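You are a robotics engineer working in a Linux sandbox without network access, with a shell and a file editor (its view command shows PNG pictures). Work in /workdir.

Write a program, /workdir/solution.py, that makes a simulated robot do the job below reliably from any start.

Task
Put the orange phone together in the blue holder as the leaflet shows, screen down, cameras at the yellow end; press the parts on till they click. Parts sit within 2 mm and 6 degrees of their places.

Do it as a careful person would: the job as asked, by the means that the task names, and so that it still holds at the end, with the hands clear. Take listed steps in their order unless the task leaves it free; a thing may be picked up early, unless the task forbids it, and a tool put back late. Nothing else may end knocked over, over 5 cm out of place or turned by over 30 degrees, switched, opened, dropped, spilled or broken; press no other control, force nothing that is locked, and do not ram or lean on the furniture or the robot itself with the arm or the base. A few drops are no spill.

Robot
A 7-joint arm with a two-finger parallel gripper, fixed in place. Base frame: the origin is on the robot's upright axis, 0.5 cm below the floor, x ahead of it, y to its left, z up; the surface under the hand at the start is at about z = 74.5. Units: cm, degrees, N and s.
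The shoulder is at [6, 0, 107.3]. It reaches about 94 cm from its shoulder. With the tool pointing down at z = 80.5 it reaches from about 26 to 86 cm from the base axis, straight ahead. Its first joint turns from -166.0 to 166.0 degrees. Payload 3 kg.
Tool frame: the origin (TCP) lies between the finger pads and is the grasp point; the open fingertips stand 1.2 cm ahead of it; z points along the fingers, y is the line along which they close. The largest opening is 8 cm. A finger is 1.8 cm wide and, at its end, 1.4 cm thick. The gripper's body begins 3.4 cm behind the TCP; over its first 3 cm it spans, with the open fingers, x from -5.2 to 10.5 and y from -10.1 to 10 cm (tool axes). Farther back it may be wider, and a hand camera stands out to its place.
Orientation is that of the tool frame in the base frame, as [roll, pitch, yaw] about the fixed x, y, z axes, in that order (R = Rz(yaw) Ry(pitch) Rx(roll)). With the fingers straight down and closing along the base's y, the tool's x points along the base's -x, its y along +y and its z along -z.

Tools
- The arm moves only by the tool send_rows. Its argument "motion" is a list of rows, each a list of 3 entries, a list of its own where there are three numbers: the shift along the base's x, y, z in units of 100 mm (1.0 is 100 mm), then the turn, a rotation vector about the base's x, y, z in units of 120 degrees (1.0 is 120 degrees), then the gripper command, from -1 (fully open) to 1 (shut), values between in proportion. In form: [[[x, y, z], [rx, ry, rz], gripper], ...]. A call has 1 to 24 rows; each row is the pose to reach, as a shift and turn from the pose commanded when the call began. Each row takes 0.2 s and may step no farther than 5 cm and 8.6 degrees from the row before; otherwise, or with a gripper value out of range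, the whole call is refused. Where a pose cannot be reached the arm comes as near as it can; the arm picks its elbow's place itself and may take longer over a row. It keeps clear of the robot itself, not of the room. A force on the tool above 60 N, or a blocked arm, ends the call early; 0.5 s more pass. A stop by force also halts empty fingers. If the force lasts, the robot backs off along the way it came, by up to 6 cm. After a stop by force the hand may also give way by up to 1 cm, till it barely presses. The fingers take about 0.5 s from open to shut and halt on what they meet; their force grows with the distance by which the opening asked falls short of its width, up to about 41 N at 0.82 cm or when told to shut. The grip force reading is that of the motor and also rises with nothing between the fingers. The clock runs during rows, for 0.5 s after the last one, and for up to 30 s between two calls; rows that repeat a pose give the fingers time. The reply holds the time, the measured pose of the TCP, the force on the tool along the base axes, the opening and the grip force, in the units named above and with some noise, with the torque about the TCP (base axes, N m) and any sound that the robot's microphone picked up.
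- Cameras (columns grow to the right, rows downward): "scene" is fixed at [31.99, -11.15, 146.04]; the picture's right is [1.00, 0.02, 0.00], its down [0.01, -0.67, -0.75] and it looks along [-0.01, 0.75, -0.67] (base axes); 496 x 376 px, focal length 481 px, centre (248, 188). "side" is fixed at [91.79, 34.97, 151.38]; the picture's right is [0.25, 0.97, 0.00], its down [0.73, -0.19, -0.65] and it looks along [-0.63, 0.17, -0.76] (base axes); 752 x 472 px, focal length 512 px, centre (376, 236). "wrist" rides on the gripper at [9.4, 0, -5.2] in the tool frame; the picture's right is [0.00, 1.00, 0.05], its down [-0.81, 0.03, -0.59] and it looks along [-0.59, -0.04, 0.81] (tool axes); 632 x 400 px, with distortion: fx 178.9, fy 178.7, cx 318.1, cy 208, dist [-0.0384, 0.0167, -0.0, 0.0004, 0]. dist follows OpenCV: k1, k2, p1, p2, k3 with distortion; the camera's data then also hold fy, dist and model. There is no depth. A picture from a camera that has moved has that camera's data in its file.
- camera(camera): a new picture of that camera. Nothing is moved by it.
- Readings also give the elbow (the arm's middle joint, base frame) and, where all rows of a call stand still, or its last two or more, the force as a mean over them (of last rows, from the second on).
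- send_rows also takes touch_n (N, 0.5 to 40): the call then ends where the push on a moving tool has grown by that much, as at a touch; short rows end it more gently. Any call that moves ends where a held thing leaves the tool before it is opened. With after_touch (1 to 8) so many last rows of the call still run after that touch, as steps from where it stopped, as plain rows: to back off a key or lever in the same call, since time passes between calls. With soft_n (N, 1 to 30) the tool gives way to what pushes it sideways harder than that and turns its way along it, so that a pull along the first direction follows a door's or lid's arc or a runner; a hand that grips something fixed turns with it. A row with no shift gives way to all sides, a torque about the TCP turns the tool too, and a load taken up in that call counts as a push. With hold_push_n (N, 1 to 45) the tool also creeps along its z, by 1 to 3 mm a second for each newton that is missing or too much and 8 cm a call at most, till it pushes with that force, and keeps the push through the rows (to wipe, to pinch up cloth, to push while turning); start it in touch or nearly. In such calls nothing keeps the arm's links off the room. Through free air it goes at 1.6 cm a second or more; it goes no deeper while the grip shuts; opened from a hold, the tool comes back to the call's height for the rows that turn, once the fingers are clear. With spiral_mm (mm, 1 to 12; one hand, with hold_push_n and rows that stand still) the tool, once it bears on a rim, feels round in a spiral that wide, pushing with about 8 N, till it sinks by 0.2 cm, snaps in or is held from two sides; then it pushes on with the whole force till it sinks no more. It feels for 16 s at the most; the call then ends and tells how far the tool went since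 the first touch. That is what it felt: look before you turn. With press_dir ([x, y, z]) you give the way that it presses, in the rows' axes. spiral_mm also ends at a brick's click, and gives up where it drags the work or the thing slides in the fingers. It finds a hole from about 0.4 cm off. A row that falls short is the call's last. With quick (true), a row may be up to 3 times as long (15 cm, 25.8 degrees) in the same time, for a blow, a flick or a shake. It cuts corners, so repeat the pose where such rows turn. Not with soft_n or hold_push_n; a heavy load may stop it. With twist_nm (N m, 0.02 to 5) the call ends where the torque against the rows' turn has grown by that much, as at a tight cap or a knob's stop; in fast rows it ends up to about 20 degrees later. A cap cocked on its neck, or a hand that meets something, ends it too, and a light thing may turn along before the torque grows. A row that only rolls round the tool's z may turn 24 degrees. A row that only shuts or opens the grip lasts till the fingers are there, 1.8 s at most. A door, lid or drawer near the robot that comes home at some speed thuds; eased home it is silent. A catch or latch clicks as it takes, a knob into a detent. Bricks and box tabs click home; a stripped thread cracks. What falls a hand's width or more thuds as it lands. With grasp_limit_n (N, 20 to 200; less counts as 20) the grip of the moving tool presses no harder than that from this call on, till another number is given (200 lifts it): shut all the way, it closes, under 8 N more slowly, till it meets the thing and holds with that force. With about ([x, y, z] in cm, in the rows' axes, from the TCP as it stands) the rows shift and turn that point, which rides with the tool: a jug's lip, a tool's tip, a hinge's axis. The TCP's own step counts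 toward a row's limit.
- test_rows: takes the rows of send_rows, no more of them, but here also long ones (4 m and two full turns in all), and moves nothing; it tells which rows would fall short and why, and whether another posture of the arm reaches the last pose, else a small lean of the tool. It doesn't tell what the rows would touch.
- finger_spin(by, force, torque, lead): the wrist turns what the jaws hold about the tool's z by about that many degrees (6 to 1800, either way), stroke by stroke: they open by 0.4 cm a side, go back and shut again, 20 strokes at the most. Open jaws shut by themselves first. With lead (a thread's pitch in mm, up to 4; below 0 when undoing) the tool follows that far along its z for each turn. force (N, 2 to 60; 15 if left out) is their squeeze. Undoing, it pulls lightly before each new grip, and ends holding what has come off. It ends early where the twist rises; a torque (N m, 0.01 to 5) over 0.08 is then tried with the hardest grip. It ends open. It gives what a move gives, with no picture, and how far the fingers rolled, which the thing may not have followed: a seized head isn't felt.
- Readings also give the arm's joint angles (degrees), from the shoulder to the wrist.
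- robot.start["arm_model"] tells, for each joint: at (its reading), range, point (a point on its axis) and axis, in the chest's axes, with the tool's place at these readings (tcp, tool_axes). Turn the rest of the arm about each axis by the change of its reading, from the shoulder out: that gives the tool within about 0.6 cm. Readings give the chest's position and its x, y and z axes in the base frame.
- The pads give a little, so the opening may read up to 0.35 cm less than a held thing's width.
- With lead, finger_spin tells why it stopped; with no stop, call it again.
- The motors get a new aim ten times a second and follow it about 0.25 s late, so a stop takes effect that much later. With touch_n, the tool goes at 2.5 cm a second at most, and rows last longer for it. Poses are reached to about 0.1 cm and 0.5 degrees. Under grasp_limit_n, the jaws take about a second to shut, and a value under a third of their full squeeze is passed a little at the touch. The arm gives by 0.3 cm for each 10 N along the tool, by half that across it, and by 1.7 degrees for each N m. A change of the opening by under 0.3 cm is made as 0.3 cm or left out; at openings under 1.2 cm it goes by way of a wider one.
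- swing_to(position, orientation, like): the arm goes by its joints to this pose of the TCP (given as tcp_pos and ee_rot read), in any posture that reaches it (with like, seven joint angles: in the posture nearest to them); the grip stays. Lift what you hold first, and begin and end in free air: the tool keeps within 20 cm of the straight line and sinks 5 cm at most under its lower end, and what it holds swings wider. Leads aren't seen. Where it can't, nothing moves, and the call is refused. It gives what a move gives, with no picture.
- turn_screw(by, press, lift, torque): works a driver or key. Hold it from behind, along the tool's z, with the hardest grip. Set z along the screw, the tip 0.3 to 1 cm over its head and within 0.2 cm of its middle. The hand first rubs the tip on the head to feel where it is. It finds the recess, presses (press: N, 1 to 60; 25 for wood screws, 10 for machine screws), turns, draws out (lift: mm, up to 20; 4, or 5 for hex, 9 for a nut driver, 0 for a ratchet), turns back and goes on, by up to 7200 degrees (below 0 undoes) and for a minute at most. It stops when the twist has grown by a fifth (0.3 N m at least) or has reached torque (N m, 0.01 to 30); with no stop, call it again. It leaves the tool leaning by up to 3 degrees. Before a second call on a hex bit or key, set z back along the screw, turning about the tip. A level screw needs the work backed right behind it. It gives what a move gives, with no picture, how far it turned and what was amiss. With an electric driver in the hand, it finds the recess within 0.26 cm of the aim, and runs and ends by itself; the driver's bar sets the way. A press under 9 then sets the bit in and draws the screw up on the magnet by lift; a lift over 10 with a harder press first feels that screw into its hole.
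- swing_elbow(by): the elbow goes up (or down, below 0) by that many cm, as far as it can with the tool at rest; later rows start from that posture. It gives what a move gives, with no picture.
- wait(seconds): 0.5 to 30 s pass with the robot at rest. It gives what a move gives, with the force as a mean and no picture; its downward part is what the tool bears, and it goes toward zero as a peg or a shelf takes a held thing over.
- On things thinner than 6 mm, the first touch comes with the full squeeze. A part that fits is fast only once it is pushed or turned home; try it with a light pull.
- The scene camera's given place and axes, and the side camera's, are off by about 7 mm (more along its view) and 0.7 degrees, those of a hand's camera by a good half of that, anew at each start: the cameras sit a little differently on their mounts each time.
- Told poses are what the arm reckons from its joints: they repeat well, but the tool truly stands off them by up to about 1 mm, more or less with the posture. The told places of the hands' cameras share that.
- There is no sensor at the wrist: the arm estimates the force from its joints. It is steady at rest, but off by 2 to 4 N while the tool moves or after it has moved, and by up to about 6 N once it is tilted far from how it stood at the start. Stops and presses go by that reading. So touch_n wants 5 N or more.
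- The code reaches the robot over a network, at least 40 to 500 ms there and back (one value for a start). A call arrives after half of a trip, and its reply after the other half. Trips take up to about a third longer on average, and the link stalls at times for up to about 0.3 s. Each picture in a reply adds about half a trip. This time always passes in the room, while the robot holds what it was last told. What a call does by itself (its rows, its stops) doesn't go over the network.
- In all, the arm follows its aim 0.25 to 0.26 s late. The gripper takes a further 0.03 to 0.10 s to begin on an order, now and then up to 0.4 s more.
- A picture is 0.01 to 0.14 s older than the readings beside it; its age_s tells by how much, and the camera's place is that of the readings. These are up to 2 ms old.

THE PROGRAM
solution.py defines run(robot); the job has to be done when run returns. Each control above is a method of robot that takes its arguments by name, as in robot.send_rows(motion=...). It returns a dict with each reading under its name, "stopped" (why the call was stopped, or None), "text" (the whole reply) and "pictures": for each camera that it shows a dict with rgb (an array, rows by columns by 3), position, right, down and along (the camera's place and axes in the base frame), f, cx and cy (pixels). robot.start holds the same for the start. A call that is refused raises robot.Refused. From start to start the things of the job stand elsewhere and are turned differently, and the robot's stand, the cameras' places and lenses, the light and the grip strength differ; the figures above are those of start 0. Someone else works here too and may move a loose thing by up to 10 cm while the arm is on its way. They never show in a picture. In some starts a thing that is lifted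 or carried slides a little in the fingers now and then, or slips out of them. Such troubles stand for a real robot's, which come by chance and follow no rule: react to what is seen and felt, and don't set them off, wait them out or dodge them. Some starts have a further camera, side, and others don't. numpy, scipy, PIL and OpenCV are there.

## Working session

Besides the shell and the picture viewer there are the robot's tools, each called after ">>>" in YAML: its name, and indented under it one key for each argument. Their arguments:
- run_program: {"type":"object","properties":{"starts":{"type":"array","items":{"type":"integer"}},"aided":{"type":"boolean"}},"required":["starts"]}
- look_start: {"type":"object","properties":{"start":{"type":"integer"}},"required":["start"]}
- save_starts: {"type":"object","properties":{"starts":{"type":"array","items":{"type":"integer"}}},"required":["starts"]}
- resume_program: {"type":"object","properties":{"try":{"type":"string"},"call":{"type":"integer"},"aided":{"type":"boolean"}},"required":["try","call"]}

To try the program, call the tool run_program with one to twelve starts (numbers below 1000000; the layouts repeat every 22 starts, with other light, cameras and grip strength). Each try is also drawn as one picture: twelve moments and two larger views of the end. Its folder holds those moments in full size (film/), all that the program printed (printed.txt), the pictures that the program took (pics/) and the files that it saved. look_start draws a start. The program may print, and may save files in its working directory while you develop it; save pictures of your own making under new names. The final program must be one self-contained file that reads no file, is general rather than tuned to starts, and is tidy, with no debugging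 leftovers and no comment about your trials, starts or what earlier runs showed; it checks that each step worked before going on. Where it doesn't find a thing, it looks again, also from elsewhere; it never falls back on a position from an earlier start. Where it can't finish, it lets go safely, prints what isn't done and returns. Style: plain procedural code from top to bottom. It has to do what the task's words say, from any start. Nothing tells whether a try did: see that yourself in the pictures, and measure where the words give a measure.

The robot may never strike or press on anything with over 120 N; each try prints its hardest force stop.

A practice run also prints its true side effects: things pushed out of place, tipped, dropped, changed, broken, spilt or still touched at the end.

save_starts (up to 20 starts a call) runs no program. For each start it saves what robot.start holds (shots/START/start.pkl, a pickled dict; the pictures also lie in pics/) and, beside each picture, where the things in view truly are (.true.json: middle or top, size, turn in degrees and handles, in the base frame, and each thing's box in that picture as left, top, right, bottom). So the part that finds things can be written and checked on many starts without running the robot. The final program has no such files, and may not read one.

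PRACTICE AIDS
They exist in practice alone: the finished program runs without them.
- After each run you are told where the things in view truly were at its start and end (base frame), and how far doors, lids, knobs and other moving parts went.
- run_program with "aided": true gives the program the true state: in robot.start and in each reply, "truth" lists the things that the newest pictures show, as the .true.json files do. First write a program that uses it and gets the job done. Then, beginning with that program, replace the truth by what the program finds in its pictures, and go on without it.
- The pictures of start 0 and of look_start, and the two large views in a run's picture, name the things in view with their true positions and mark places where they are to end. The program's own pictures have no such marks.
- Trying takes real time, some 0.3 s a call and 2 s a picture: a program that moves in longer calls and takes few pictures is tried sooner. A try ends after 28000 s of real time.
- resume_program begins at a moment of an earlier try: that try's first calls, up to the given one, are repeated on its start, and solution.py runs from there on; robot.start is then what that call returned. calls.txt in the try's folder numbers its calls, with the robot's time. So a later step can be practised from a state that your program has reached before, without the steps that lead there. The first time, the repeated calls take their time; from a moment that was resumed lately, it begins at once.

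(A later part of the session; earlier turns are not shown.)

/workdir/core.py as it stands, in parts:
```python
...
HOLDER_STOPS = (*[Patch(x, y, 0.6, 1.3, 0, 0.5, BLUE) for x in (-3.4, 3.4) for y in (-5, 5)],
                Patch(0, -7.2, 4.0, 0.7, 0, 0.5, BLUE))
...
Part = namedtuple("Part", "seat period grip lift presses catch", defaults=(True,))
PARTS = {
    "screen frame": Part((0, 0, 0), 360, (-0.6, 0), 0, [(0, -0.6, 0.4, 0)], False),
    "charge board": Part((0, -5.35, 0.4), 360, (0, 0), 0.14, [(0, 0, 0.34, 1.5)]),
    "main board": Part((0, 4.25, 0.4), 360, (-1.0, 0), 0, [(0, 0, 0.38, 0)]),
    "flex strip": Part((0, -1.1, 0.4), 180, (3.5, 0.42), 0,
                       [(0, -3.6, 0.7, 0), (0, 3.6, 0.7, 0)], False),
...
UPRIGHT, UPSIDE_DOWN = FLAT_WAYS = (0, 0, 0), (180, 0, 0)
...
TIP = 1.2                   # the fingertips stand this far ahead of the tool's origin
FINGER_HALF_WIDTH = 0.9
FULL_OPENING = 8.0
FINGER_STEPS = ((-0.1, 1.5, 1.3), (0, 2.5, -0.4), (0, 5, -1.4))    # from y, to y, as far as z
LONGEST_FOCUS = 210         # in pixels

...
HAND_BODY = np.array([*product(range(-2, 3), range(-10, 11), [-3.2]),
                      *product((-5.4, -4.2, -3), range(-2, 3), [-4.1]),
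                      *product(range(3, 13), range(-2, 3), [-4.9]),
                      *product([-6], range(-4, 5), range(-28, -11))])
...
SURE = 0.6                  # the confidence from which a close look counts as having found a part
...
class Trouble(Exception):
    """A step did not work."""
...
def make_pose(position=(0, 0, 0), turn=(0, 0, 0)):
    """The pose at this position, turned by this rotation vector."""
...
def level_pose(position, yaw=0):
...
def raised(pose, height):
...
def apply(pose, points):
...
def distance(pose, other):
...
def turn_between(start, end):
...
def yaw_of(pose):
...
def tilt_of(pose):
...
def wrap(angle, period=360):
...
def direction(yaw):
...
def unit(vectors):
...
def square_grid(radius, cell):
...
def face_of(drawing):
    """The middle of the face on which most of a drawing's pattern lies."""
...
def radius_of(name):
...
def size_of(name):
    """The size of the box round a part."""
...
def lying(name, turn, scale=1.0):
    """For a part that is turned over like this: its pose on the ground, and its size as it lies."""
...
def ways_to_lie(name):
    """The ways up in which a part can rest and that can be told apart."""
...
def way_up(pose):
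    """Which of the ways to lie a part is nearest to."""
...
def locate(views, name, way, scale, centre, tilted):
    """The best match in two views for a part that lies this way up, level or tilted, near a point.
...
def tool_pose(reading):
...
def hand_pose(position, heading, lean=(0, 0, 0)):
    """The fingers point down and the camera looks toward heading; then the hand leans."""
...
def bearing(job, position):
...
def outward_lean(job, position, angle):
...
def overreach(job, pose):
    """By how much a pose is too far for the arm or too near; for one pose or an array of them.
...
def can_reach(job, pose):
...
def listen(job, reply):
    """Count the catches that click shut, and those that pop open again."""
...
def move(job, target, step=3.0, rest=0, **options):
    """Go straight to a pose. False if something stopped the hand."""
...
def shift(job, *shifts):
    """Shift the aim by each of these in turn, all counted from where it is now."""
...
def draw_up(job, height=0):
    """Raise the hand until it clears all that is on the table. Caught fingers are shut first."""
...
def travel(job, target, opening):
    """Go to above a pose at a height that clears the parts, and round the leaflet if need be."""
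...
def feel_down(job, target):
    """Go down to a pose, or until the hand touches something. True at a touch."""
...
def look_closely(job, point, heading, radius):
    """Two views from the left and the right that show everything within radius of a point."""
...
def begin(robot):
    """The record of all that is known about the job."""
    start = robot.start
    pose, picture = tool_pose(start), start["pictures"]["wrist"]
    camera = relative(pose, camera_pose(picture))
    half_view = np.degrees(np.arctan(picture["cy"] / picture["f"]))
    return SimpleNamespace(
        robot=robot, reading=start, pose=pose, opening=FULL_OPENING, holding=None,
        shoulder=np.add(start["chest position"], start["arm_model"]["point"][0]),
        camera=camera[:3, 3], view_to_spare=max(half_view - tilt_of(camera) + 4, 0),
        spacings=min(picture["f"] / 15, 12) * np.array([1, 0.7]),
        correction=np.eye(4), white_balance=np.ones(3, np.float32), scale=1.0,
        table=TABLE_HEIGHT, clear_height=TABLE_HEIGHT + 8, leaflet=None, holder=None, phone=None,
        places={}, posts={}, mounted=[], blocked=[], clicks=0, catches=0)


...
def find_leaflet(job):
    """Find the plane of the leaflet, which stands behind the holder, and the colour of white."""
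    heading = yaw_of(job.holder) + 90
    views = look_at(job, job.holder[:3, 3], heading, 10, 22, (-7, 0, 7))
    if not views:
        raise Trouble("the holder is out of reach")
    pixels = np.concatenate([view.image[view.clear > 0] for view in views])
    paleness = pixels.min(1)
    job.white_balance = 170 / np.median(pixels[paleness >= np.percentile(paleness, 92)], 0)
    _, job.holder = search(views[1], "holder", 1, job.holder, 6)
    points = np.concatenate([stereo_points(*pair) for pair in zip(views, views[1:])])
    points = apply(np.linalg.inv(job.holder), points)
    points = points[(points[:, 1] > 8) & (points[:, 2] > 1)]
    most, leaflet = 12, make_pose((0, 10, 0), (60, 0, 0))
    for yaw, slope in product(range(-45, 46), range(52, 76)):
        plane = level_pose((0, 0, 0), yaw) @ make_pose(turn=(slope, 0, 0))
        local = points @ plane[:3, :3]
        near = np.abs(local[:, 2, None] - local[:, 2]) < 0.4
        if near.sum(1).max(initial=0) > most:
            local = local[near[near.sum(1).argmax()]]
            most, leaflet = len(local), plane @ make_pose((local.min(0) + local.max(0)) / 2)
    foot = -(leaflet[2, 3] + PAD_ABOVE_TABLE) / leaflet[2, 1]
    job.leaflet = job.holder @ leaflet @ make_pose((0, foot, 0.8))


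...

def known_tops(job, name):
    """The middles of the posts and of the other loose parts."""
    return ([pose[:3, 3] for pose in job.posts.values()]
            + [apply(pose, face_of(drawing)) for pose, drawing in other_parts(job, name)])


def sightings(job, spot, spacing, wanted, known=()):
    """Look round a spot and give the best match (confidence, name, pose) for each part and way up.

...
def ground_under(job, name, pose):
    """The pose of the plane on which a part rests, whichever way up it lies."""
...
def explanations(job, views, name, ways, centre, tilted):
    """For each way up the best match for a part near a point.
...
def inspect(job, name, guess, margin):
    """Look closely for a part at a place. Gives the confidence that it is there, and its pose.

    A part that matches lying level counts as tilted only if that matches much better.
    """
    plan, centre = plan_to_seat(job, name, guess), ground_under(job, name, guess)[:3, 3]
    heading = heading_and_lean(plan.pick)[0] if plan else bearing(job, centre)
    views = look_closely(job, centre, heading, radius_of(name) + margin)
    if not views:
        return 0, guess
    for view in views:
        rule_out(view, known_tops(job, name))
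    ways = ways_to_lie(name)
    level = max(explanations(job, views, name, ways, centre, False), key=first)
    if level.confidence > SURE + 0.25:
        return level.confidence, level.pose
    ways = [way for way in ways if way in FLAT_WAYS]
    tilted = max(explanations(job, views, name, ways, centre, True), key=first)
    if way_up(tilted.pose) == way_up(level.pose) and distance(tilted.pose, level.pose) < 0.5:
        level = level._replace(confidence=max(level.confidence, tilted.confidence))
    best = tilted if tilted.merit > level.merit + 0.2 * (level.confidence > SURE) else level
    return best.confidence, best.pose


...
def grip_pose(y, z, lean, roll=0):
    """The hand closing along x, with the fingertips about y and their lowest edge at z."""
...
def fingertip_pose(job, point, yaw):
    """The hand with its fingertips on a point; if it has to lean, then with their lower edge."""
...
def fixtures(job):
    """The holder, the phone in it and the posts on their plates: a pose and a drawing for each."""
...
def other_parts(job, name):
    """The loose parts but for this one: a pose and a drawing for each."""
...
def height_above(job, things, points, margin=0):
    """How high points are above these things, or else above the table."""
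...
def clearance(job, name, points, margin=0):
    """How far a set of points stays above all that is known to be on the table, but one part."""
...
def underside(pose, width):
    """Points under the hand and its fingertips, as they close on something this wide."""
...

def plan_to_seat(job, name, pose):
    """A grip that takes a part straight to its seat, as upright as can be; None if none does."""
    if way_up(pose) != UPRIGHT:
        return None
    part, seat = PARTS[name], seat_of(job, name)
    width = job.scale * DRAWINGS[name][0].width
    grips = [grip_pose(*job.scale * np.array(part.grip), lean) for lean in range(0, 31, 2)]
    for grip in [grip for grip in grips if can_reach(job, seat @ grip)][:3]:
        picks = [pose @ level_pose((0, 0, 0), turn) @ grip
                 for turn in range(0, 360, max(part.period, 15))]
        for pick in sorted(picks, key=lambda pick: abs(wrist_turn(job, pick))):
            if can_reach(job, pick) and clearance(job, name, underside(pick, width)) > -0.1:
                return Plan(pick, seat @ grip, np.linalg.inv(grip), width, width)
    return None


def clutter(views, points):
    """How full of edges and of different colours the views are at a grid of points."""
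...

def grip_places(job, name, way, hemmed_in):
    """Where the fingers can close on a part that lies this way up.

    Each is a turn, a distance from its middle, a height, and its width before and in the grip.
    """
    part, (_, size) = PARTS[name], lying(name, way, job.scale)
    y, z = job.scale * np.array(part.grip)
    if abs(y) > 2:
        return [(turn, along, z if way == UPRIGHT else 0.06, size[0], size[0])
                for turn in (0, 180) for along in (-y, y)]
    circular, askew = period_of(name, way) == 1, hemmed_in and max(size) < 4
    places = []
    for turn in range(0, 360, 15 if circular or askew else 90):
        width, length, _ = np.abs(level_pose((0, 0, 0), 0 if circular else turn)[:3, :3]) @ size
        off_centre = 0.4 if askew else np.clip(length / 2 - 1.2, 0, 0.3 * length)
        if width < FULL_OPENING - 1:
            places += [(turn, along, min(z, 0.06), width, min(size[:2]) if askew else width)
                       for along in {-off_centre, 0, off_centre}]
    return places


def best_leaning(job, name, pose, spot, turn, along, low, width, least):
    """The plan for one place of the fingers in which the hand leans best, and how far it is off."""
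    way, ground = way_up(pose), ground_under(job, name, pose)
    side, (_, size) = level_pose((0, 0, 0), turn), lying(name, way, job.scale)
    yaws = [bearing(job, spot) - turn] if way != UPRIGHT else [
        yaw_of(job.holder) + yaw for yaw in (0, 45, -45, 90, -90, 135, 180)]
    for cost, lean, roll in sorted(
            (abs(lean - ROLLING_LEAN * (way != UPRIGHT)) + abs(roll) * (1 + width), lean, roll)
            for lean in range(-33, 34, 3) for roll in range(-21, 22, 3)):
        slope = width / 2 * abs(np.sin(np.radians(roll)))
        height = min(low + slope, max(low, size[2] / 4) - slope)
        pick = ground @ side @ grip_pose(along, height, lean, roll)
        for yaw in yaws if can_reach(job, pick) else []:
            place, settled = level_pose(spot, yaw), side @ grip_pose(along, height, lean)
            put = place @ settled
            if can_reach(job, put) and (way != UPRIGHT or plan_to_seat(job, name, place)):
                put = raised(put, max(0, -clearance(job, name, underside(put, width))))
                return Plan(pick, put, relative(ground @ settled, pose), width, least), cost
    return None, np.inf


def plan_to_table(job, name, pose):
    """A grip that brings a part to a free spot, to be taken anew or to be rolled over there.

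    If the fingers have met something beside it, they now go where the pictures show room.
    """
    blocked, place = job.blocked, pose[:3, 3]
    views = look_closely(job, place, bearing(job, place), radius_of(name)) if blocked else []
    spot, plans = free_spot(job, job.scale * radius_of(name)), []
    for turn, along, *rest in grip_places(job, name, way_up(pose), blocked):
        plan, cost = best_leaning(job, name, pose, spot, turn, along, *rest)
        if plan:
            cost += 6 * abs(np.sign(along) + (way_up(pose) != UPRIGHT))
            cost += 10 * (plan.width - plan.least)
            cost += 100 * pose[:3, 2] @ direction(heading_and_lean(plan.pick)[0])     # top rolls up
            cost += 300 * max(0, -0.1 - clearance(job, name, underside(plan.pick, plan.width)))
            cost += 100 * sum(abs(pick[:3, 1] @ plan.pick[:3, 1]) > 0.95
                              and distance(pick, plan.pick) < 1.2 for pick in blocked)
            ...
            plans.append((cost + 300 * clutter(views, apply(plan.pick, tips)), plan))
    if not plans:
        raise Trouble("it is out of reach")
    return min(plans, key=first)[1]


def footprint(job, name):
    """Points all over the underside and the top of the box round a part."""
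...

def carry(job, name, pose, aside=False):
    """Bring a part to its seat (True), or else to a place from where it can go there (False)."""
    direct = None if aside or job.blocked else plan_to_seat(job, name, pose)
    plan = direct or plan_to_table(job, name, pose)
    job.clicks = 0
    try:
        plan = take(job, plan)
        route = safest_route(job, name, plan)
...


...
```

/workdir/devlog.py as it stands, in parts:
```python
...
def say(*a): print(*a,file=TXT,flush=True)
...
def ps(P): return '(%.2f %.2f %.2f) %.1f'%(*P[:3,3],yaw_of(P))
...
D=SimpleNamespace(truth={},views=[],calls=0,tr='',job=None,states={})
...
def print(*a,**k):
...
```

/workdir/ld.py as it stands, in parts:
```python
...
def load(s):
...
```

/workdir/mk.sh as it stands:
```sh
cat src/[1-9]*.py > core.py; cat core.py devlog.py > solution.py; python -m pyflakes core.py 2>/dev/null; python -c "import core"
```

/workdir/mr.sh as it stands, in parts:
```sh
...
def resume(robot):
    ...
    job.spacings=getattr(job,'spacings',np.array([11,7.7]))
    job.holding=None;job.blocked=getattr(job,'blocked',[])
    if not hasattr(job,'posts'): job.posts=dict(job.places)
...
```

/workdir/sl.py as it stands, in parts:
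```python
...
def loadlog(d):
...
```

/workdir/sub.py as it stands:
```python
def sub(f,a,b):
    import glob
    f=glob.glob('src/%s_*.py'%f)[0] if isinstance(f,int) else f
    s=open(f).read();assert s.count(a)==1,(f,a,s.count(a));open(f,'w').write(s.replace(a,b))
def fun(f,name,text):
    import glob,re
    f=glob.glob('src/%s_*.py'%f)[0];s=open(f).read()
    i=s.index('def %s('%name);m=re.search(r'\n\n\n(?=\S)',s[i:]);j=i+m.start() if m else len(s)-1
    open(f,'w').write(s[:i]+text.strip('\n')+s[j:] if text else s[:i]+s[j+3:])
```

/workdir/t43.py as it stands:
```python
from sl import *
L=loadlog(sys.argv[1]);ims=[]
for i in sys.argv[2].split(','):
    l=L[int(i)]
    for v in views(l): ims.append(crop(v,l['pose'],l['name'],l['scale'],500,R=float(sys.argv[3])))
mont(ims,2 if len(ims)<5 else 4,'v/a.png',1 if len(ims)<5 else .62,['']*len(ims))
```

View /workdir/v/a.png

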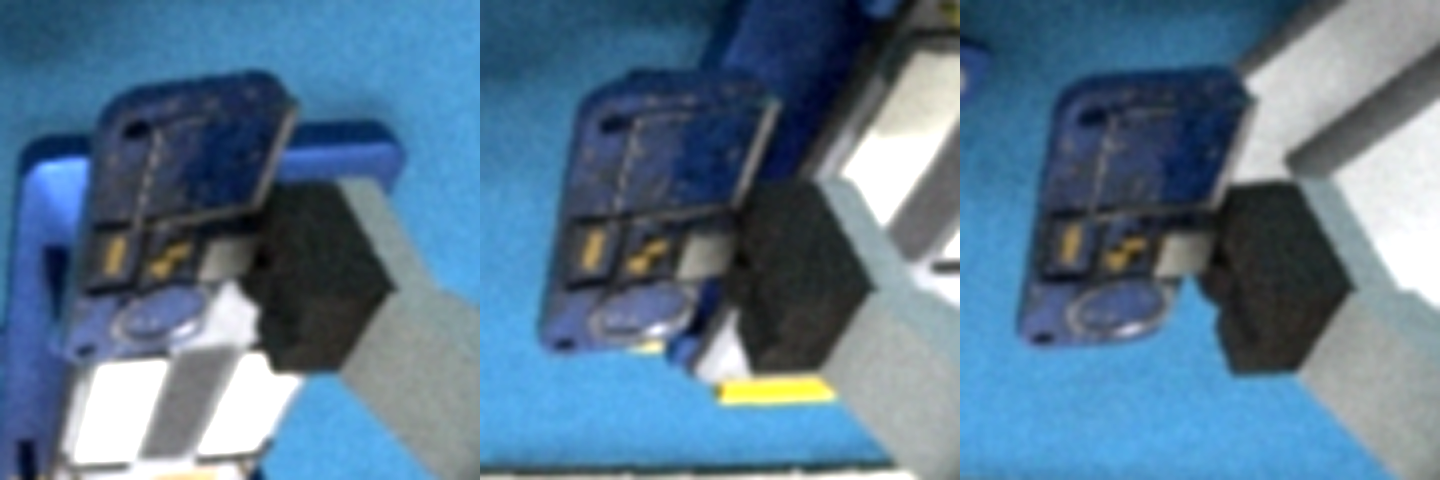

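```bash
cd /workdir && cp -r src src_v3 && python - <<'E'
from sub import *
sub(7,'''        for yaw in yaws if can_reach(job, pick) else []:
''','''        if not can_reach(job, pick) or clearance(job, name, apply(pick, HAND_BODY), 0.3) < 0:
            continue
        for yaw in yaws:
''')
sub(7,'''            cost += 10 * (plan.width - plan.least)
''','''            cost += 10 * (plan.width - plan.least) + 15 * (upright and turn % 180 != 0)
''')
sub(7,'''            cost += 6 * abs(np.sign(along) + (way_up(pose) != UPRIGHT))
''','''            cost += 6 * abs(np.sign(along) + (not upright))
''')
sub(7,'''    blocked, place = job.blocked, pose[:3, 3]
''','''    blocked, place, upright = job.blocked, pose[:3, 3], way_up(pose) == UPRIGHT
''')
sub(7,'''    if not plans:
        raise Trouble("it is out of reach")
    return min(plans, key=first)[1]
''','''    return min(plans, key=first)[1] if plans else None
''')
sub(7,'raise Trouble("the holder is out of reach")','raise Trouble("the fingertips do not reach there")')
sub(7,'''    plan = direct or plan_to_table(job, name, pose)
    job.clicks = 0
''','''    plan = direct or (len(job.blocked) < 3 and plan_to_table(job, name, pose))
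    job.clicks = 0
    if not plan:
        drag_clear(job, name, pose)
        return False
''')
sub(7,'''def carry(job, name, pose, aside=False):
''','''def drag_clear(job, name, pose):
    """Draw a part that the fingers can't get round toward more room, under the fingertips."""
    (_, size), body = lying(name, way_up(pose), job.scale), apply(pose, footprint(job, name))
    top = apply(ground_under(job, name, pose), (0, 0, size[2]))
    outward, options = bearing(job, top), []
    views = look_closely(job, top, outward, radius_of(name) + 3)
    room = square_grid(1, 0.04) * (size / 2 + 2)
    room = apply(level_pose((*top[:2], body[:, 2].min()), yaw_of(ground_under(job, name, pose))), room)
    freedom = 90 if overreach(job, hand_pose(top, outward)) < 0 else 20
    for angle, length in product(range(0, 360, 30), (1.5, 3, 4.5)):
        way = length * direction(angle)
        heading = outward + np.clip(wrap(angle - outward, 180), -freedom, freedom)
        start = fingertip_pose(job, top + 0.35 * min(*size[:2], 2) * unit(way), heading - 90)
        swept = [np.concatenate([body + (0, 0, 0.3), underside(start, -1)]) + share * way
                 for share in np.linspace(0, 1, 7)]
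        cost = (-clearance(job, name, np.array(swept)).clip(max=0).mean()
                + (height_above(job, fixtures(job) + other_parts(job, name), room + way) < -0.3).mean()
                + 2 * clutter(views, room + way) + (not can_reach(job, make_pose(way) @ start)))
        options.append((cost, start, way))
    _, start, way = min(options, key=first)
    job.blocked = []
    travel(job, start, 0)
    move(job, raised(start, 0.8), step=0.5, touch_n=10)
    feel_down(job, raised(start, -0.8))
    shift(job, *(share * way - (0, 0, 0.25) for share in np.linspace(0, 1, 20)))
    job.places[name] = make_pose(way) @ pose
    draw_up(job)


def carry(job, name, pose, aside=False):
''')
fun(6,'known_tops','''
def known_tops(job, name):
    """The middles of the posts, of the holder's stops and of the other loose parts."""
    stops = [(stop.x, stop.y, stop.z) for stop in HOLDER_STOPS]
    return ([pose[:3, 3] for pose in job.posts.values()]
            + list(apply(job.holder, job.scale * np.array(stops)))
            + [apply(pose, face_of(drawing)) for pose, drawing in other_parts(job, name)])
''')
E
cat >> devlog.py <<'E'
@hook
def h_drag_clear(old,job,name,pose):
    D.tr=''
    try: old(job,name,pose)
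    finally: say('  DRAG',D.calls,ps(pose),'->',ps(job.places[name]),D.tr)
E
sh mr.sh 060:1016 198; python - <<'E'
import pickle
print(sorted(k for k in pickle.load(open('/workdir/runs/060_start1016/states.pkl','rb')) if isinstance(k,int)))
E
```

```text
[168, 182, 198, 224, 250, 276, 302, 328, 354, 380, 406, 432, 458, 484, 510, 536, 562, 588, 614, 643]runs/060_start1016 call 198
```

>>> resume_program:
  try: "060_start1016"
  call: 198
  aided: true

```text
start 1016: the program crashed; ended at 1203 s after 447 calls; force stops 0; side effects: none; picture: runs/061_start1016/film.png
truly, at the start (base frame, cm): screen frame middle [58.6, -2.4, 75.9], turned 82.0 degrees; orange flex strip middle [59.5, 31.1, 75.9], turned -105.0 degrees; green main board middle [53.7, 26.1, 75.7], turned 91.0 degrees; blue charge board middle [63.2, 24.5, 75.8], turned 82.0 degrees; black earpiece middle [54.8, 37.9, 75.8], turned 80.0 degrees; silver memory module middle [68.7, 47.2, 75.7], turned -97.0 degrees; copper heat spreader middle [57.0, 49.4, 75.7], turned 66.0 degrees; large black camera middle [60.4, 37.1, 75.8], turned 65.0 degrees; small gold camera middle [61.7, 42.4, 75.8], turned 80.0 degrees; round vibration motor middle [62.9, 48.3, 75.8], turned 91.0 degrees; white loudspeaker middle [66.7, 36.0, 75.8], turned 99.0 degrees; yellow-edged battery middle [53.5, -11.4, 75.8], turned 60.0 degrees; charging coil middle [61.9, -12.1, 75.8], turned 87.0 degrees; orange back shell middle [54.5, -20.6, 75.9], turned 81.0 degrees; lens cover middle [67.4, 41.2, 75.8], turned 98.0 degrees; round fingerprint reader middle [55.8, 43.5, 75.7], turned -100.0 degrees
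truly, at the end (base frame, cm): screen frame middle [55.5, 6.5, 74.9], turned 70.0 degrees; orange flex strip middle [59.5, 31.1, 75.9], turned -105.0 degrees; green main board middle [53.7, 26.1, 75.7], turned 91.0 degrees; blue charge board middle [63.2, 24.5, 75.8], turned 82.0 degrees; black earpiece middle [54.8, 37.9, 75.8], turned 80.0 degrees; silver memory module middle [68.7, 47.2, 75.7], turned -97.0 degrees; copper heat spreader middle [57.0, 49.4, 75.7], turned 66.0 degrees; large black camera middle [60.4, 37.1, 75.8], turned 65.0 degrees; small gold camera middle [61.7, 42.4, 75.8], turned 80.0 degrees; round vibration motor middle [62.9, 48.3, 75.8], turned 91.0 degrees; white loudspeaker middle [66.7, 36.0, 75.8], turned 99.0 degrees; yellow-edged battery middle [52.8, -8.2, 75.8], turned 56.0 degrees; charging coil middle [61.2, -9.7, 75.8], turned 82.0 degrees; orange back shell middle [52.5, -17.2, 75.9], turned 76.0 degrees; lens cover middle [67.4, 41.2, 75.8], turned 98.0 degrees; round fingerprint reader middle [55.8, 43.5, 75.7], turned -100.0 degrees
screen frame: it is not in the fingers
screen frame: the fingers met something beside it
screen frame: it is not in the fingers
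screen frame: the fingers met something beside it
screen frame: the fingers met something beside it
screen frame: the fingers met something beside it
screen frame: the fingers met something beside it
screen frame: the fingers met something beside it
screen frame: the fingers met something beside it
screen frame: it is not in the fingers
screen frame: the fingers met something beside it
screen frame: it is not in the fingers
screen frame: the fingers met something beside it
screen frame: it is not in the fingers
screen frame: the fingers met something beside it
screen frame: it is not in the fingers
screen frame: the fingers met something beside it
screen frame: it is not in the fingers
Traceback (most recent call last):
  File "solution.py", line 1837, in <lambda>
    globals()[f.__name__[2:]]=lambda *a,**k:f(old,*a,**k)
                                            ~^^^^^^^^^^^^
  File "solution.py", line 1927, in h_run
    try: (resume if 'resume' in globals() else old)(Counting(robot))
         ~~~~~~~~~~~~~~~~~~~~~~~~~~~~~~~~~~~~~~~~~~^^^^^^^^^^^^^^^^^
  File "solution.py", line 1975, in resume
    for name in list(PARTS)[len(job.mounted):][:1]: mount(job,name)
                                                    ~~~~~^^^^^^^^^^
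  File "solution.py", line 1837, in <lambda>
    globals()[f.__name__[2:]]=lambda *a,**k:f(old,*a,**k)
                                            ~^^^^^^^^^^^^
  File "solution.py", line 1916, in h_mount
    return old(job,name)
  File "solution.py", line 1776, in mount
    raise Trouble(f"the {name} could not be put in")
<run_path>.Trouble: the screen frame could not be put in
```

```bash
cd /workdir && grep -v "gf \|letgo" runs/061_start1016/log.txt | cut -c1-150 | head -60; tail -1 runs/061_start1016/log.txt
```

```text
== screen frame call 198 t 370.4
  loc 0  U1.00/0.63 D0.10/0.17 U~1.39/0.87 D~-0.21/-0.14 (59.29 1.31 75.13) 81.9 tilt 20   T[59.3, 1.4] 82/19 z[74.0, 76.6]
  loc 1  U1.00/0.63 D0.05/0.11 U~1.35/0.84 D~0.34/0.40 (59.30 1.27 75.19) 82.5 tilt 19   T[59.3, 1.4] 82/19 z[74.0, 76.6]
  take 218 off 0.9 0.2 0.9 open 4.99/5.80 lean 16 wrist 171
  ** 222 screen frame: it is not in the fingers
  loc 2  U1.04/0.66 D0.06/0.13 U~1.38/0.87 D~0.40/0.46 (59.40 1.70 75.10) 82.2 tilt 17   T[59.4, 1.8] 82/17 z[74.0, 76.4]
  take 241 off -0.7 -0.6 10.5 open 6.21/5.80 lean 17 wrist 169
  ** 245 screen frame: the fingers met something beside it
  loc 3  U1.02/0.63 D-0.06/0.00 U~1.39/0.87 D~0.41/0.48 (59.41 1.71 75.11) 82.0 tilt 17   T[59.4, 1.8] 82/17 z[74.0, 76.4]
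  take 266 off -1.1 -0.4 0.6 open 5.02/5.80 lean 14 wrist 170
  ** 270 screen frame: it is not in the fingers
  loc 4  U1.06/0.66 D-0.06/0.00 U~1.41/0.89 D~0.41/0.47 (59.36 1.81 75.10) 82.5 tilt 17   T[59.4, 1.9] 82/16 z[74.0, 76.4]
  take 289 off -0.4 -0.2 10.5 open 6.21/5.80 lean 17 wrist 169
  ** 293 screen frame: the fingers met something beside it
  loc 5  U0.97/0.59 D-0.08/-0.01 U~1.38/0.86 D~0.40/0.47 (59.36 1.81 75.04) 82.6 tilt 16   T[59.4, 1.9] 82/16 z[74.0, 76.4]
  take 314 off 0.6 -0.4 11.4 open 6.21/5.80 lean 19 wrist -11
  ** 318 screen frame: the fingers met something beside it
  loc 6  U0.99/0.61 D0.22/0.29 U~1.35/0.85 D~0.40/0.47 (59.35 1.81 75.11) 82.6 tilt 17   T[59.4, 1.9] 82/16 z[74.0, 76.4]
  take 339 off 0.1 0.1 11.2 open 6.21/5.80 lean 17 wrist 171
  ** 343 screen frame: the fingers met something beside it
  loc 7  U1.00/0.64 D-0.06/0.01 U~1.36/0.85 D~0.42/0.49 (59.35 1.80 75.10) 82.6 tilt 17   T[59.4, 1.9] 82/16 z[74.0, 76.4]
  DRAG 357 (59.35 1.80 75.10) 82.6 -> (55.45 4.05 75.10) 82.6  0/0:833.8 0/1:833.7 1/-0:32.7 2/-0:7.7 2/-1:-0.9 1/1:-4.3 0/0:32.4
  loc 8  U1.22/0.74 D-0.10/-0.04 U~1.36/0.85 D~0.28/0.35 (58.78 2.29 74.62) 81.6 tilt 0   T[58.7, 2.4] 82/10 z[74.0, 75.8]
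  loc 9  U1.25/0.78 D-0.01/0.06 U~1.39/0.88 D~0.35/0.42 (58.79 2.29 74.65) 81.6 tilt 0   T[58.7, 2.4] 82/10 z[74.0, 75.8]
  take 378 off 0.3 -0.3 17.2 open 6.15/5.80 lean 0 wrist 169
  ** 382 screen frame: the fingers met something beside it
  loc 10  U1.25/0.78 D0.17/0.23 U~1.36/0.86 D~0.30/0.37 (58.79 2.33 74.61) 81.8 tilt 0   T[58.7, 2.4] 82/10 z[74.0, 75.8]
  take 404 off 0.3 0.0 17.8 open 6.15/5.80 lean 0 wrist 170
  ** 408 screen frame: the fingers met something beside it
  loc 11  U1.22/0.76 D0.20/0.26 U~1.35/0.85 D~0.32/0.38 (58.80 2.34 74.62) 81.7 tilt 0   T[58.8, 2.5] 82/10 z[74.0, 75.8]
  take 429 off 0.6 -0.2 17.9 open 6.15/5.80 lean 0 wrist -12
  ** 433 screen frame: the fingers met something beside it
  loc 12  U1.22/0.76 D0.23/0.30 U~1.35/0.85 D~0.33/0.40 (58.78 2.42 74.64) 81.6 tilt 0   T[58.8, 2.6] 82/10 z[74.0, 75.7]
  DRAG 446 (58.78 2.42 74.64) 81.6 -> (54.89 4.67 74.64) 81.6  -0/0:61.3 1/0:61.1 1/2:35.4 2/0:8.7 2/1:-2.1 3/2:-3.4 2/1:35.3
  loc 13  U1.29/0.79 D0.35/0.41 U~1.38/0.87 D~0.46/0.53 (54.87 4.70 74.51) 82.0 tilt 0   T[54.9, 4.8] 82/7 z[74.0, 75.4]
  take 461 off 1.6 -1.0 1.0 open 4.61/5.80 lean 0 wrist 165
  ** 465 screen frame: it is not in the fingers
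  loc 14  U1.26/0.78 D0.27/0.33 U~1.36/0.86 D~0.44/0.50 (55.15 5.34 74.49) 81.1 tilt 0   T[55.1, 5.4] 81/7 z[74.0, 75.5]
  take 484 off 0.5 -0.2 19.5 open 6.21/5.80 lean 0 wrist 165
  ** 488 screen frame: the fingers met something beside it
  loc 15  U1.31/0.81 D0.32/0.39 U~1.41/0.90 D~0.45/0.51 (55.14 5.36 74.49) 81.0 tilt 0   T[55.1, 5.4] 81/7 z[74.0, 75.5]
  take 508 off -1.2 1.9 1.3 open 4.67/5.80 lean 0 wrist 163
  ** 512 screen frame: it is not in the fingers
  loc 16  U1.24/0.78 D0.35/0.41 U~1.37/0.87 D~0.38/0.45 (55.16 5.94 74.52) 78.3 tilt 0   T[55.1, 6.0] 79/8 z[74.0, 75.6]
  take 531 off 0.4 -0.9 18.1 open 6.15/5.80 lean 0 wrist 161
  ** 535 screen frame: the fingers met something beside it
  loc 17  U1.29/0.81 D0.34/0.40 U~1.38/0.87 D~0.39/0.45 (55.13 5.91 74.56) 78.1 tilt 0   T[55.1, 6.0] 78/8 z[74.0, 75.6]
  take 555 off -0.2 -1.9 0.5 open 4.64/5.80 lean 0 wrist 160
  ** 559 screen frame: it is not in the fingers
  loc 18  U1.21/0.76 D0.28/0.35 U~1.36/0.86 D~0.38/0.45 (55.21 6.15 74.57) 75.4 tilt 0   T[55.2, 6.2] 75/8 z[74.0, 75.7]
  take 575 off 0.1 -0.1 18.0 open 6.15/5.80 lean 0 wrist 159
  ** 579 screen frame: the fingers met something beside it
  loc 19  U1.23/0.77 D0.30/0.37 U~1.39/0.89 D~0.36/0.43 (55.21 6.12 74.55) 75.5 tilt 0   T[55.2, 6.2] 76/8 z[74.0, 75.7]
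  take 600 off 0.4 -3.4 0.5 open 4.70/5.80 lean 0 wrist 157
  ** 604 screen frame: it is not in the fingers
  loc 20  U1.21/0.76 D0.29/0.36 U~1.38/0.87 D~0.35/0.42 (55.44 6.17 74.57) 74.4 tilt 0   T[55.4, 6.2] 74/10 z[74.0, 75.8]
  take 621 off -0.1 -0.8 18.6 open 6.21/5.80 lean 0 wrist 158
  ** 625 screen frame: the fingers met something beside it
  loc 21  U1.20/0.75 D0.30/0.36 U~1.35/0.85 D~0.35/0.42 (55.43 6.13 74.60) 74.6 tilt 0   T[55.4, 6.2] 75/10 z[74.0, 75.8]
  take 641 off -0.5 -0.0 0.3 open 4.61/5.80 lean 0 wrist 156
cpu 66.096571278
```

```bash
cd /workdir && python t43.py 061:1016 0,5,9,17 11
```

```text
(no output)
```

View /workdir/v/a.png

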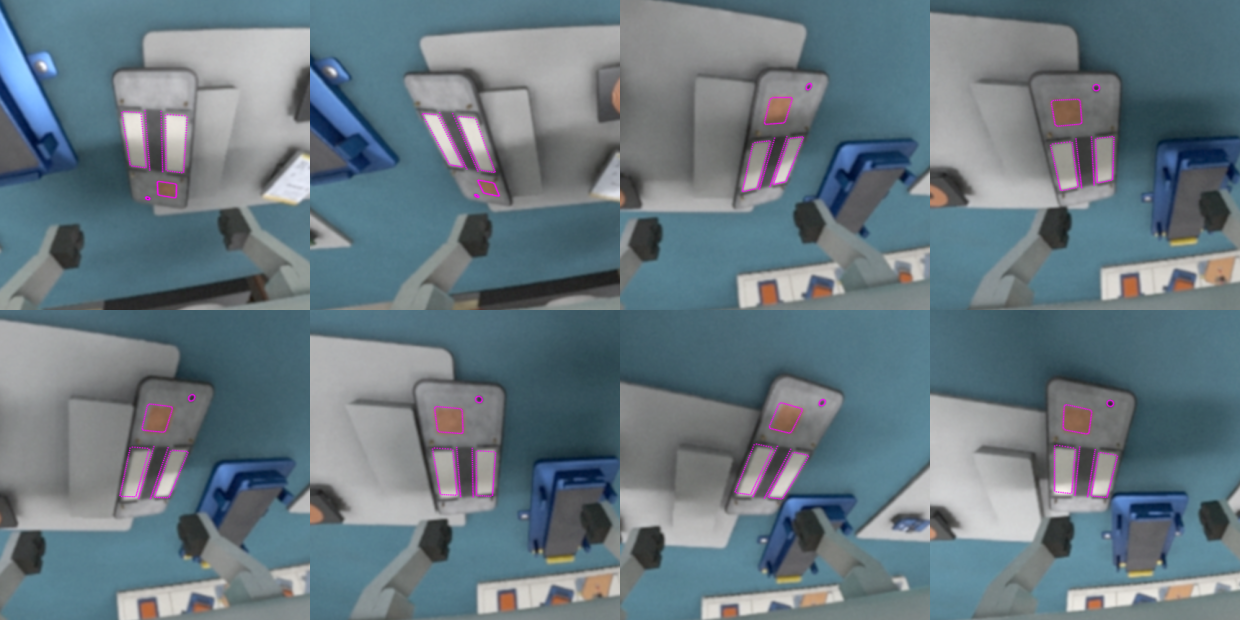

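```bash
cd /workdir && python - <<'E'
from sub import *
fun(7,'drag_clear','''
def shoving_pose(job, edge, yaw):
    """The shut hand just behind a point, ready to push it toward a yaw; None if out of reach."""
    outward = bearing(job, edge)
    for angle in range(0, 31, 5):
        pose = hand_pose((0, 0, 0), outward + wrap(yaw + 90 - outward, 180),
                         outward_lean(job, edge, angle))
        pose[:3, 3] = edge - 1.9 * direction(yaw) - TIP * pose[:3, 2]
        pose = raised(pose, edge[2] - underside(pose, SHUT)[:, 2].min())
        if can_reach(job, pose) and can_reach(job, make_pose(4 * direction(yaw)) @ pose):
            return pose
    return None


def shove(job, name, pose):
    """Push a part that the fingers can't get round from one of its sides, toward more room."""
    ground, (_, size) = ground_under(job, name, pose), lying(name, way_up(pose), job.scale)
    body, options = apply(raised(pose, 0.3), footprint(job, name)), []
    around = apply(ground, square_grid(1, 0.1) * (size / 2 + 2)).reshape(-1, 1, 3)
    for turn, across in product(range(0, 360, 90), (0, -0.6, 0.6)):
        side = ground @ level_pose((0, 0, 0), turn)
        start = shoving_pose(job, apply(side, (-size[turn // 90 % 2] / 2, across, 0.1)), yaw_of(side))
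        for way in np.outer((2, 3, 4), direction(yaw_of(side))) if start is not None else []:
            swept = np.vstack([body, underside(start, SHUT)]) + np.linspace(0, way, 7)[:, None]
            cost = (max(0, -clearance(job, name, swept).min()) + 0.01 * abs(across)
                    + (clearance(job, name, around + way) < -0.3).mean()
                    + sum(distance(start, other) < 0.4 for other in job.shoves))
            options.append((cost, start, way))
    if not options:
        raise Trouble("it is out of reach")
    _, start, way = min(options, key=first)
    job.shoves.append(start)
    travel(job, start, 0)
    move(job, raised(start, 1), step=0.5, touch_n=10)
    if feel_down(job, start):
        shift(job, (0, 0, 0.15), (0, 0, 0.3))
    if job.pose[2, 3] < start[2, 3] + size[2]:
        move(job, make_pose(way) @ job.pose, step=0.3, touch_n=10)
        job.places[name], job.blocked = make_pose(way - 0.5 * unit(way)) @ pose, []
    draw_up(job)
''')
sub(7,'drag_clear(job, name, pose)','shove(job, name, pose)')
sub(6,'blocked=[], clicks=0','blocked=[], shoves=[], clicks=0')
sub(2,'FULL_OPENING = 8.0\n','FULL_OPENING = 8.0\nSHUT = -1.0                 # the width for which the fingers, with the room they leave, are shut\n')
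sub(2,'Part((0, 0, 0), 360, (-0.6, 0), 0,','Part((0, 0, 0), 360, (-0.6, -0.25), 0,')
sub(7,'''def plan_to_seat(job, name, pose):''','''def grip_of(job, name, pose):
    """The y and z of the fingertips on a part. They can go below it only while it is on its post."""
    y, z = job.scale * np.array(PARTS[name].grip)
    on_post = name in job.posts and distance(pose, job.posts[name]) < 0.6
    return y, z if on_post else max(z, 0)


def plan_to_seat(job, name, pose):''')
sub(7,'grips = [grip_pose(*job.scale * np.array(part.grip), lean)','grips = [grip_pose(*grip_of(job, name, pose), lean)')
sub(7,'''def grip_places(job, name, way, hemmed_in):
    """Where the fingers can close on a part that lies this way up.
''','''def grip_places(job, name, pose, hemmed_in):
    """Where the fingers can close on a part as it lies.
''')
sub(7,'''    part, (_, size) = PARTS[name], lying(name, way, job.scale)
    y, z = job.scale * np.array(part.grip)
    if abs(y) > 2:''','''    way, (y, z) = way_up(pose), grip_of(job, name, pose)
    _, size = lying(name, way, job.scale)
    if abs(y) > 2:''')
sub(7,'grip_places(job, name, way_up(pose), blocked)','grip_places(job, name, pose, blocked)')
sub('devlog.py','h_drag_clear','h_shove')
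sub('devlog.py','DRAG','SHOVE')
sub('mr.sh',"job.holding=None;","job.holding=None;job.shoves=[];")
E
sh mk.sh; cat t14.py; cat sl.py; ls runs | tail -30 | tr '\n' ' '; grep -h -A3 "^== screen frame" runs/0[456]*/log.txt | grep "loc" | awk '{for(i=1;i<=NF;i++) if($i ~ /\)$/) z=$i; gsub(/\)/,"",z); t=$(NF-1); gsub(/z\[|,/,"",t); if (t>70) printf "%.2f ", z-t}'
```

```text
# offline: run new inspect on logged close looks, compare with the truth
from sl import *
import core,time
from multiprocessing import Pool
cv2.setNumThreads(1)
def tr(l): return next((t for n,t in l['truth'].items() if all(w in n for w in l['name'].split())),None)
def one(a):
    r,i,l,st=a;t=tr(l);n=l['name'];t0=time.time()
    job=SimpleNamespace(**pickle.loads(st));job.table=job.holder[2,3]-2.24*job.scale;job.posts=getattr(job,'posts',{});core.look_closely=lambda *a:views(l);ex=[]
    old=core.explanations
    def e(job,v,n,ways,c,tl):
        q=old(job,v,n,ways,c,tl);ex.extend('%s%s%.2f/%.2f'%('UDxy'[WAYS_UP.index(w)],'~'*tl,m,c) for w,(m,c,_) in zip(ways,q));return q
    core.explanations=e
    cf,P=core.inspect(job,n,level_pose(l["args"][1]),0);core.explanations=old
    d=relative(l['pose'],P)
    return '%s %d %s T%s c%.2f d%.2f t%.0f %s %.0fs'%(r,i,n[:9],t and t['tilt'],cf,np.linalg.norm(d[:3,3]),np.degrees(np.arccos(np.clip(P[2,2],-1,1))),' '.join(ex),time.time()-t0)
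if __name__=='__main__':
    A=[]
    for a in sys.argv[1:]:
        if re.match(r'0\d\d(:\d+)?$',a): r=a;L=loadlog(a);S=pickle.load(open('runs/'+a.replace(':','_start')+'/states.pkl','rb'));continue
        A+=[(r,i,L[i],S[L[i]['name']][1]) for i in ([int(x) for x in a.split(',')] if a[0].isdigit() else [i for i,l in enumerate(L) if re.search(a,l['tag'])])]
    print('\n'.join(Pool(2).map(one,A)))
import sys,glob,re
from ld import *
def unpk(v):
    if v.image.ndim<3:
        v.image=cv2.imdecode(v.image,1).astype(np.float32);v.clear=np.unpackbits(v.clear,count=v.image[...,0].size).reshape(v.image.shape[:2]).astype(np.float32)
    v.unknown=np.ones_like(v.clear)
    return v
def loadlog(d):
    d=d if d.startswith('runs') else glob.glob('runs/'+d.replace(':','_start')+('' if ':' in d else '*'))[0]
    L=pickle.load(open(d+'/log.pkl','rb'))
    return L
def views(l): return [unpk(v) for v in l['views']]
def crop(v,P,n,s,size=400,draw=True,R=None,drawing=None,DP=None):
    r=R or max(radius_of(n)*1.15,1.8)
    c=project(v,apply(P,face_of(DRAWINGS[n])));d=(P[:3,3]-v.pose[:3,3])@v.pose[:3,2];h=r/d*v.focal[0]*1.15;k=size/2/h
    M=np.array([[k,0,size/2-k*c[0]],[0,k,size/2-k*c[1]]])
    im=cv2.warpAffine(np.uint8(255*(bgr(v)/255.)**.75),M,(size,size),flags=cv2.INTER_CUBIC)
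    if draw:
        pts,nr,walls,_=edge_model(drawing or DRAWINGS[n]);Q=P if DP is None else DP
        f=((v.pose[:3,3]-apply(Q,pts*s))*(nr@Q[:3,:3].T)).sum(1)>0;pts=pts-np.outer(walls*f,(0,0,1))
        for p in project(v,apply(Q,pts*s))@M[:,:2].T+M[:,2]: cv2.circle(im,(int(p[0]*16),int(p[1]*16)),8,(255,0,255),-1,cv2.LINE_AA,4)
    return im
if __name__=='__main__':
    ims=[];lab=[];items=[]
    for a in sys.argv[1:]:
        if re.match(r'0\d\d(:\d+)?$',a): L=loadlog(a);continue
        I=[int(x) for x in a.split(',')] if a[0].isdigit() else [i for i,l in enumerate(L) if re.search(a,l['tag'])]
        items+=[(i,L[i],k,v) for i in I for k,v in enumerate(views(L[i]))]
    n=len(items);cols=2 if n<=4 else 3 if n<=6 else 4 if n<=12 else 6 if n<=24 else 8
    for i,l,k,v in items:
        P=l['poses'][k] if 'poses' in l else l['pose'];ph=l['tag'][0]=='p'
        ims.append(crop(v,P,l['name'],l['scale'],1260//cols,R=3.5 if ph else None,drawing=phone_drawing(l['mounted']) if ph else None,DP=l['phone'] if ph else None));lab.append(f"{i} {l['tag']}")
    mont(ims,cols,'v/a.png',1,lab)
051_start1034 051_start1035 051_start1039 051_start74 052_start1035 053_start1021 054_start1008 054_start1013 054_start1023 054_start1026 054_start1037 054_start2001 054_start2002 054_start2009 054_start2010 055_start1026 056_start1026 057_start1026 058_start1026 059_start1037 060_start1016 060_start1021 060_start1026 060_start1037 060_start3001 060_start3002 060_start3003 060_start3004 060_start3005 061_start1016 76.21 74.89 75.02 74.75 75.10 75.43 75.23 74.92 0.00 0.03 0.11 -0.10 0.05 0.01 0.13 0.14 -0.01 0.12 0.06 0.04 0.01 0.10 0.17 -0.02 -0.07 -0.05 0.18 0.06 0.22 0.20 -0.07 0.04 0.07 0.02 0.05 1.13 1.19 
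```

```bash
cd /workdir && cat > t48.py <<'E'
from sl import *
from multiprocessing import Pool
cv2.setNumThreads(1)
def tr(l): return next((t for n,t in l['truth'].items() if all(w in n for w in l['name'].split())),None)
def one(r):
    out=[]
    for i,l in enumerate(loadlog(r)):
        if l['tag'][0]!='l' or not l['views']: continue
        t=tr(l);n=l['name']
        if not t or np.median(size_of(n))<2 or t['tilt']>45 or np.linalg.norm(np.subtract(t['centre'],l['pose'][:3,3])[:2])>1.2: continue
        v=views(l);a=locate(v,n,UPRIGHT,l['scale'],l['args'][1],False);b=locate(v,n,UPRIGHT,l['scale'],l['args'][1],True)
        out.append((r[5:],i,n,t['tilt'],a[0],a[1],tilt_of(a[2]),b[0],b[1],tilt_of(b[2])))
    return out
if __name__=='__main__':
    R=sum(Pool(2).map(one,sorted(glob.glob('runs/06[01]*')+glob.glob('runs/054*')),1),[]);pickle.dump(R,open('tilt.pkl','wb'))
    for n in PARTS:
        Q=[r for r in R if r[2]==n and r[3]<2]
        if Q: print(n,len(Q),'spurious',['%.2f/%.0f'%(r[7]-r[4],r[9]) for r in Q if r[9]>3 and r[7]>r[4]])
    for r in R:
        if r[3]>=2: print(r[0],r[1],r[2],'T%.0f lev %.2f/%.2f/%.0f til %.2f/%.2f/%.0f'%r[3:])
E
time timeout 570 python t48.py
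```

```text
screen frame 43 spurious []
charge board 27 spurious ['0.01/3', '0.05/5', '0.04/6']
main board 31 spurious ['0.02/3']
battery 32 spurious ['0.03/3']
charging coil 24 spurious []
back shell 34 spurious []
lens cover 24 spurious ['0.02/5', '0.03/4', '0.06/5', '0.03/4']
060_start1016 55 screen frame T19 lev 0.98/0.49/1 til 1.44/0.75/20
060_start1016 56 screen frame T19 lev 1.01/0.51/1 til 1.42/0.73/19
060_start1016 57 screen frame T19 lev 0.98/0.49/0 til 1.41/0.73/19
060_start1016 58 screen frame T19 lev 1.01/0.51/1 til 1.43/0.74/18
060_start1016 59 screen frame T19 lev 1.00/0.50/0 til 1.40/0.72/19
060_start1016 60 screen frame T19 lev 0.99/0.50/0 til 1.40/0.71/19
060_start1016 61 screen frame T19 lev 0.99/0.50/0 til 1.41/0.73/19
060_start1016 62 screen frame T19 lev 0.99/0.50/0 til 1.39/0.71/19
060_start1016 63 screen frame T19 lev 0.98/0.50/0 til 1.40/0.71/19
060_start1016 64 screen frame T19 lev 0.98/0.50/0 til 1.39/0.71/19
060_start1016 65 screen frame T19 lev 0.98/0.49/0 til 1.41/0.72/19
060_start1016 66 screen frame T19 lev 0.98/0.50/0 til 1.38/0.70/19
060_start1016 67 screen frame T19 lev 0.94/0.46/0 til 1.41/0.72/19
060_start1016 68 screen frame T19 lev 0.98/0.49/0 til 1.40/0.72/19
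060_start1016 69 screen frame T19 lev 0.98/0.49/0 til 1.41/0.73/19
060_start1016 70 screen frame T19 lev 0.96/0.48/0 til 1.38/0.70/19
060_start1016 71 screen frame T19 lev 0.95/0.48/0 til 1.38/0.70/19
060_start1016 72 screen frame T19 lev 0.97/0.49/0 til 1.39/0.71/19
060_start1016 73 screen frame T18 lev 0.98/0.48/0 til 1.40/0.72/18
060_start3002 140 charge board T12 lev 0.61/0.59/0 til 0.98/0.74/13
060_start3002 142 charge board T12 lev 0.74/0.54/2 til 0.95/0.71/10
060_start3002 144 charge board T13 lev 0.72/0.54/2 til 0.95/0.73/13
061_start1016 0 screen frame T19 lev 1.00/0.51/1 til 1.42/0.73/20
061_start1016 1 screen frame T19 lev 1.00/0.51/0 til 1.39/0.71/19
061_start1016 2 screen frame T17 lev 1.03/0.53/0 til 1.42/0.74/17
061_start1016 3 screen frame T17 lev 1.02/0.49/1 til 1.42/0.74/17
061_start1016 4 screen frame T16 lev 1.07/0.52/2 til 1.43/0.74/17
061_start1016 5 screen frame T16 lev 0.97/0.47/1 til 1.42/0.73/17
061_start1016 6 screen frame T16 lev 1.00/0.49/0 til 1.39/0.72/17
061_start1016 7 screen frame T16 lev 1.01/0.52/2 til 1.40/0.71/17
061_start1016 8 screen frame T10 lev 1.22/0.58/3 til 1.37/0.70/10
061_start1016 9 screen frame T10 lev 1.26/0.63/2 til 1.41/0.73/10
061_start1016 10 screen frame T10 lev 1.24/0.62/2 til 1.38/0.71/10
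061_start1016 11 screen frame T10 lev 1.22/0.60/2 til 1.37/0.70/10
061_start1016 12 screen frame T10 lev 1.22/0.61/2 til 1.37/0.70/10
061_start1016 13 screen frame T7 lev 1.30/0.63/2 til 1.40/0.72/6
061_start1016 14 screen frame T7 lev 1.26/0.62/1 til 1.38/0.70/7
061_start1016 15 screen frame T7 lev 1.31/0.65/2 til 1.42/0.74/7
061_start1016 16 screen frame T8 lev 1.24/0.62/1 til 1.39/0.72/8
061_start1016 17 screen frame T8 lev 1.29/0.66/2 til 1.39/0.72/8
061_start1016 18 screen frame T8 lev 1.22/0.61/1 til 1.39/0.72/9
061_start1016 19 screen frame T8 lev 1.23/0.61/1 til 1.41/0.74/9
061_start1016 20 screen frame T10 lev 1.21/0.62/2 til 1.40/0.72/10
061_start1016 21 screen frame T10 lev 1.20/0.60/2 til 1.37/0.70/11
real	2m59.332s
user	5m24.041s
sys	0m2.050s
```

```bash
cd /workdir && python - <<'E'
from sub import *
sub(7,'''    A part that matches lying level counts as tilted only if that matches much better.
''','''    A part that matches lying level counts as tilted only if that matches better; the smaller the
    part, the more so.
''')
sub(7,'''    ways = ways_to_lie(name)
    level = max(explanations(job, views, name, ways, centre, False), key=first)
    if level.confidence > SURE + 0.25:
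''','''    ways, size = ways_to_lie(name), np.median(size_of(name))
    level = max(explanations(job, views, name, ways, centre, False), key=first)
    if level.confidence > SURE + 0.25 and size < 2:
''')
sub(7,'''    best = tilted if tilted.merit > level.merit + 0.2 * (level.confidence > SURE) else level
''','''    best = tilted if tilted.merit > level.merit + 0.24 / size * (level.confidence > SURE) else level
''')
E
cat > inject.py <<'E'

# ---- fault injection (development only) ----
import random
D.drops={};D.route=None
@hook
def h_safest_route(old,job,name,plan):
    r=old(job,name,plan);n=D.drops[name]=D.drops.get(name,0)+1
    D.route=(name,len(r)+1) if n==1 or (n==2 and random.random()<.25) else None;return r
@hook
def h_follow(old,job,poses,**k):
    if not(D.route and job.holding and len(poses)==D.route[1] and not k): return old(job,poses,**k)
    name=D.route[0];D.route=None;u=random.random()
    s=np.cumsum([0]+[distance(a,b) for a,b in zip(poses,poses[1:])]);R=3+radius_of(name)
    d=random.uniform(0,2*R) if u<.45 else s[-1]-random.uniform(0,R+4) if u<.85 else random.uniform(0,s[-1])
    i=int(np.clip(np.searchsorted(s,d),1,len(poses)-1));a=max(0,i-6)
    if a: old(job,poses[:a])
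    g=1-2*job.opening/8;o=min(1,1-2*(job.reading['opening']+.5)/8);o=max(o,-1)
    P=poses[a:i+1]+(poses[i+1:i+3]+[poses[-1]]*2)[:2]
    rows=[[list((p[:3,3]-job.pose[:3,3])/10),list(turn_between(job.pose,p)/120),g if j<len(P)-3 else o] for j,p in enumerate(P)]
    if np.linalg.norm(rows[0][1])*120>8.4: rows=[[list(np.divide(rows[0][0],2)),list(np.divide(rows[0][1],2)),g]]+rows
    job.reading=job.robot.send_rows(motion=rows);job.pose=tool_pose(job.reading);listen(job,job.reading);job.holding=None;job.opening=(1-o)*4
    raise Trouble('DROP %.0f/%.0f'%(s[i],s[-1]))
@hook
def h_mount(old,job,name):
    try: return old(job,name)
    except (Trouble,job.robot.Refused) as t:
        if radius_of(name)>2.5 and name!='charging coil': raise
        print('FAILED',name,t);job.mounted.append(name);job.catches+=1;job.blocked=[];job.clicks=0
E
sh mr.sh 060:1016 198; sed -i 's/job.shoves=\[\];/job.shoves=[];job.blocked=[np.eye(4)]*3;/' solution.py; awk 'length>100' core.py
```

```text
    """The y and z of the fingertips on a part. They can go below it only while it is on its post."""
        start = shoving_pose(job, apply(side, (-size[turn // 90 % 2] / 2, across, 0.1)), yaw_of(side))runs/060_start1016 call 198
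```

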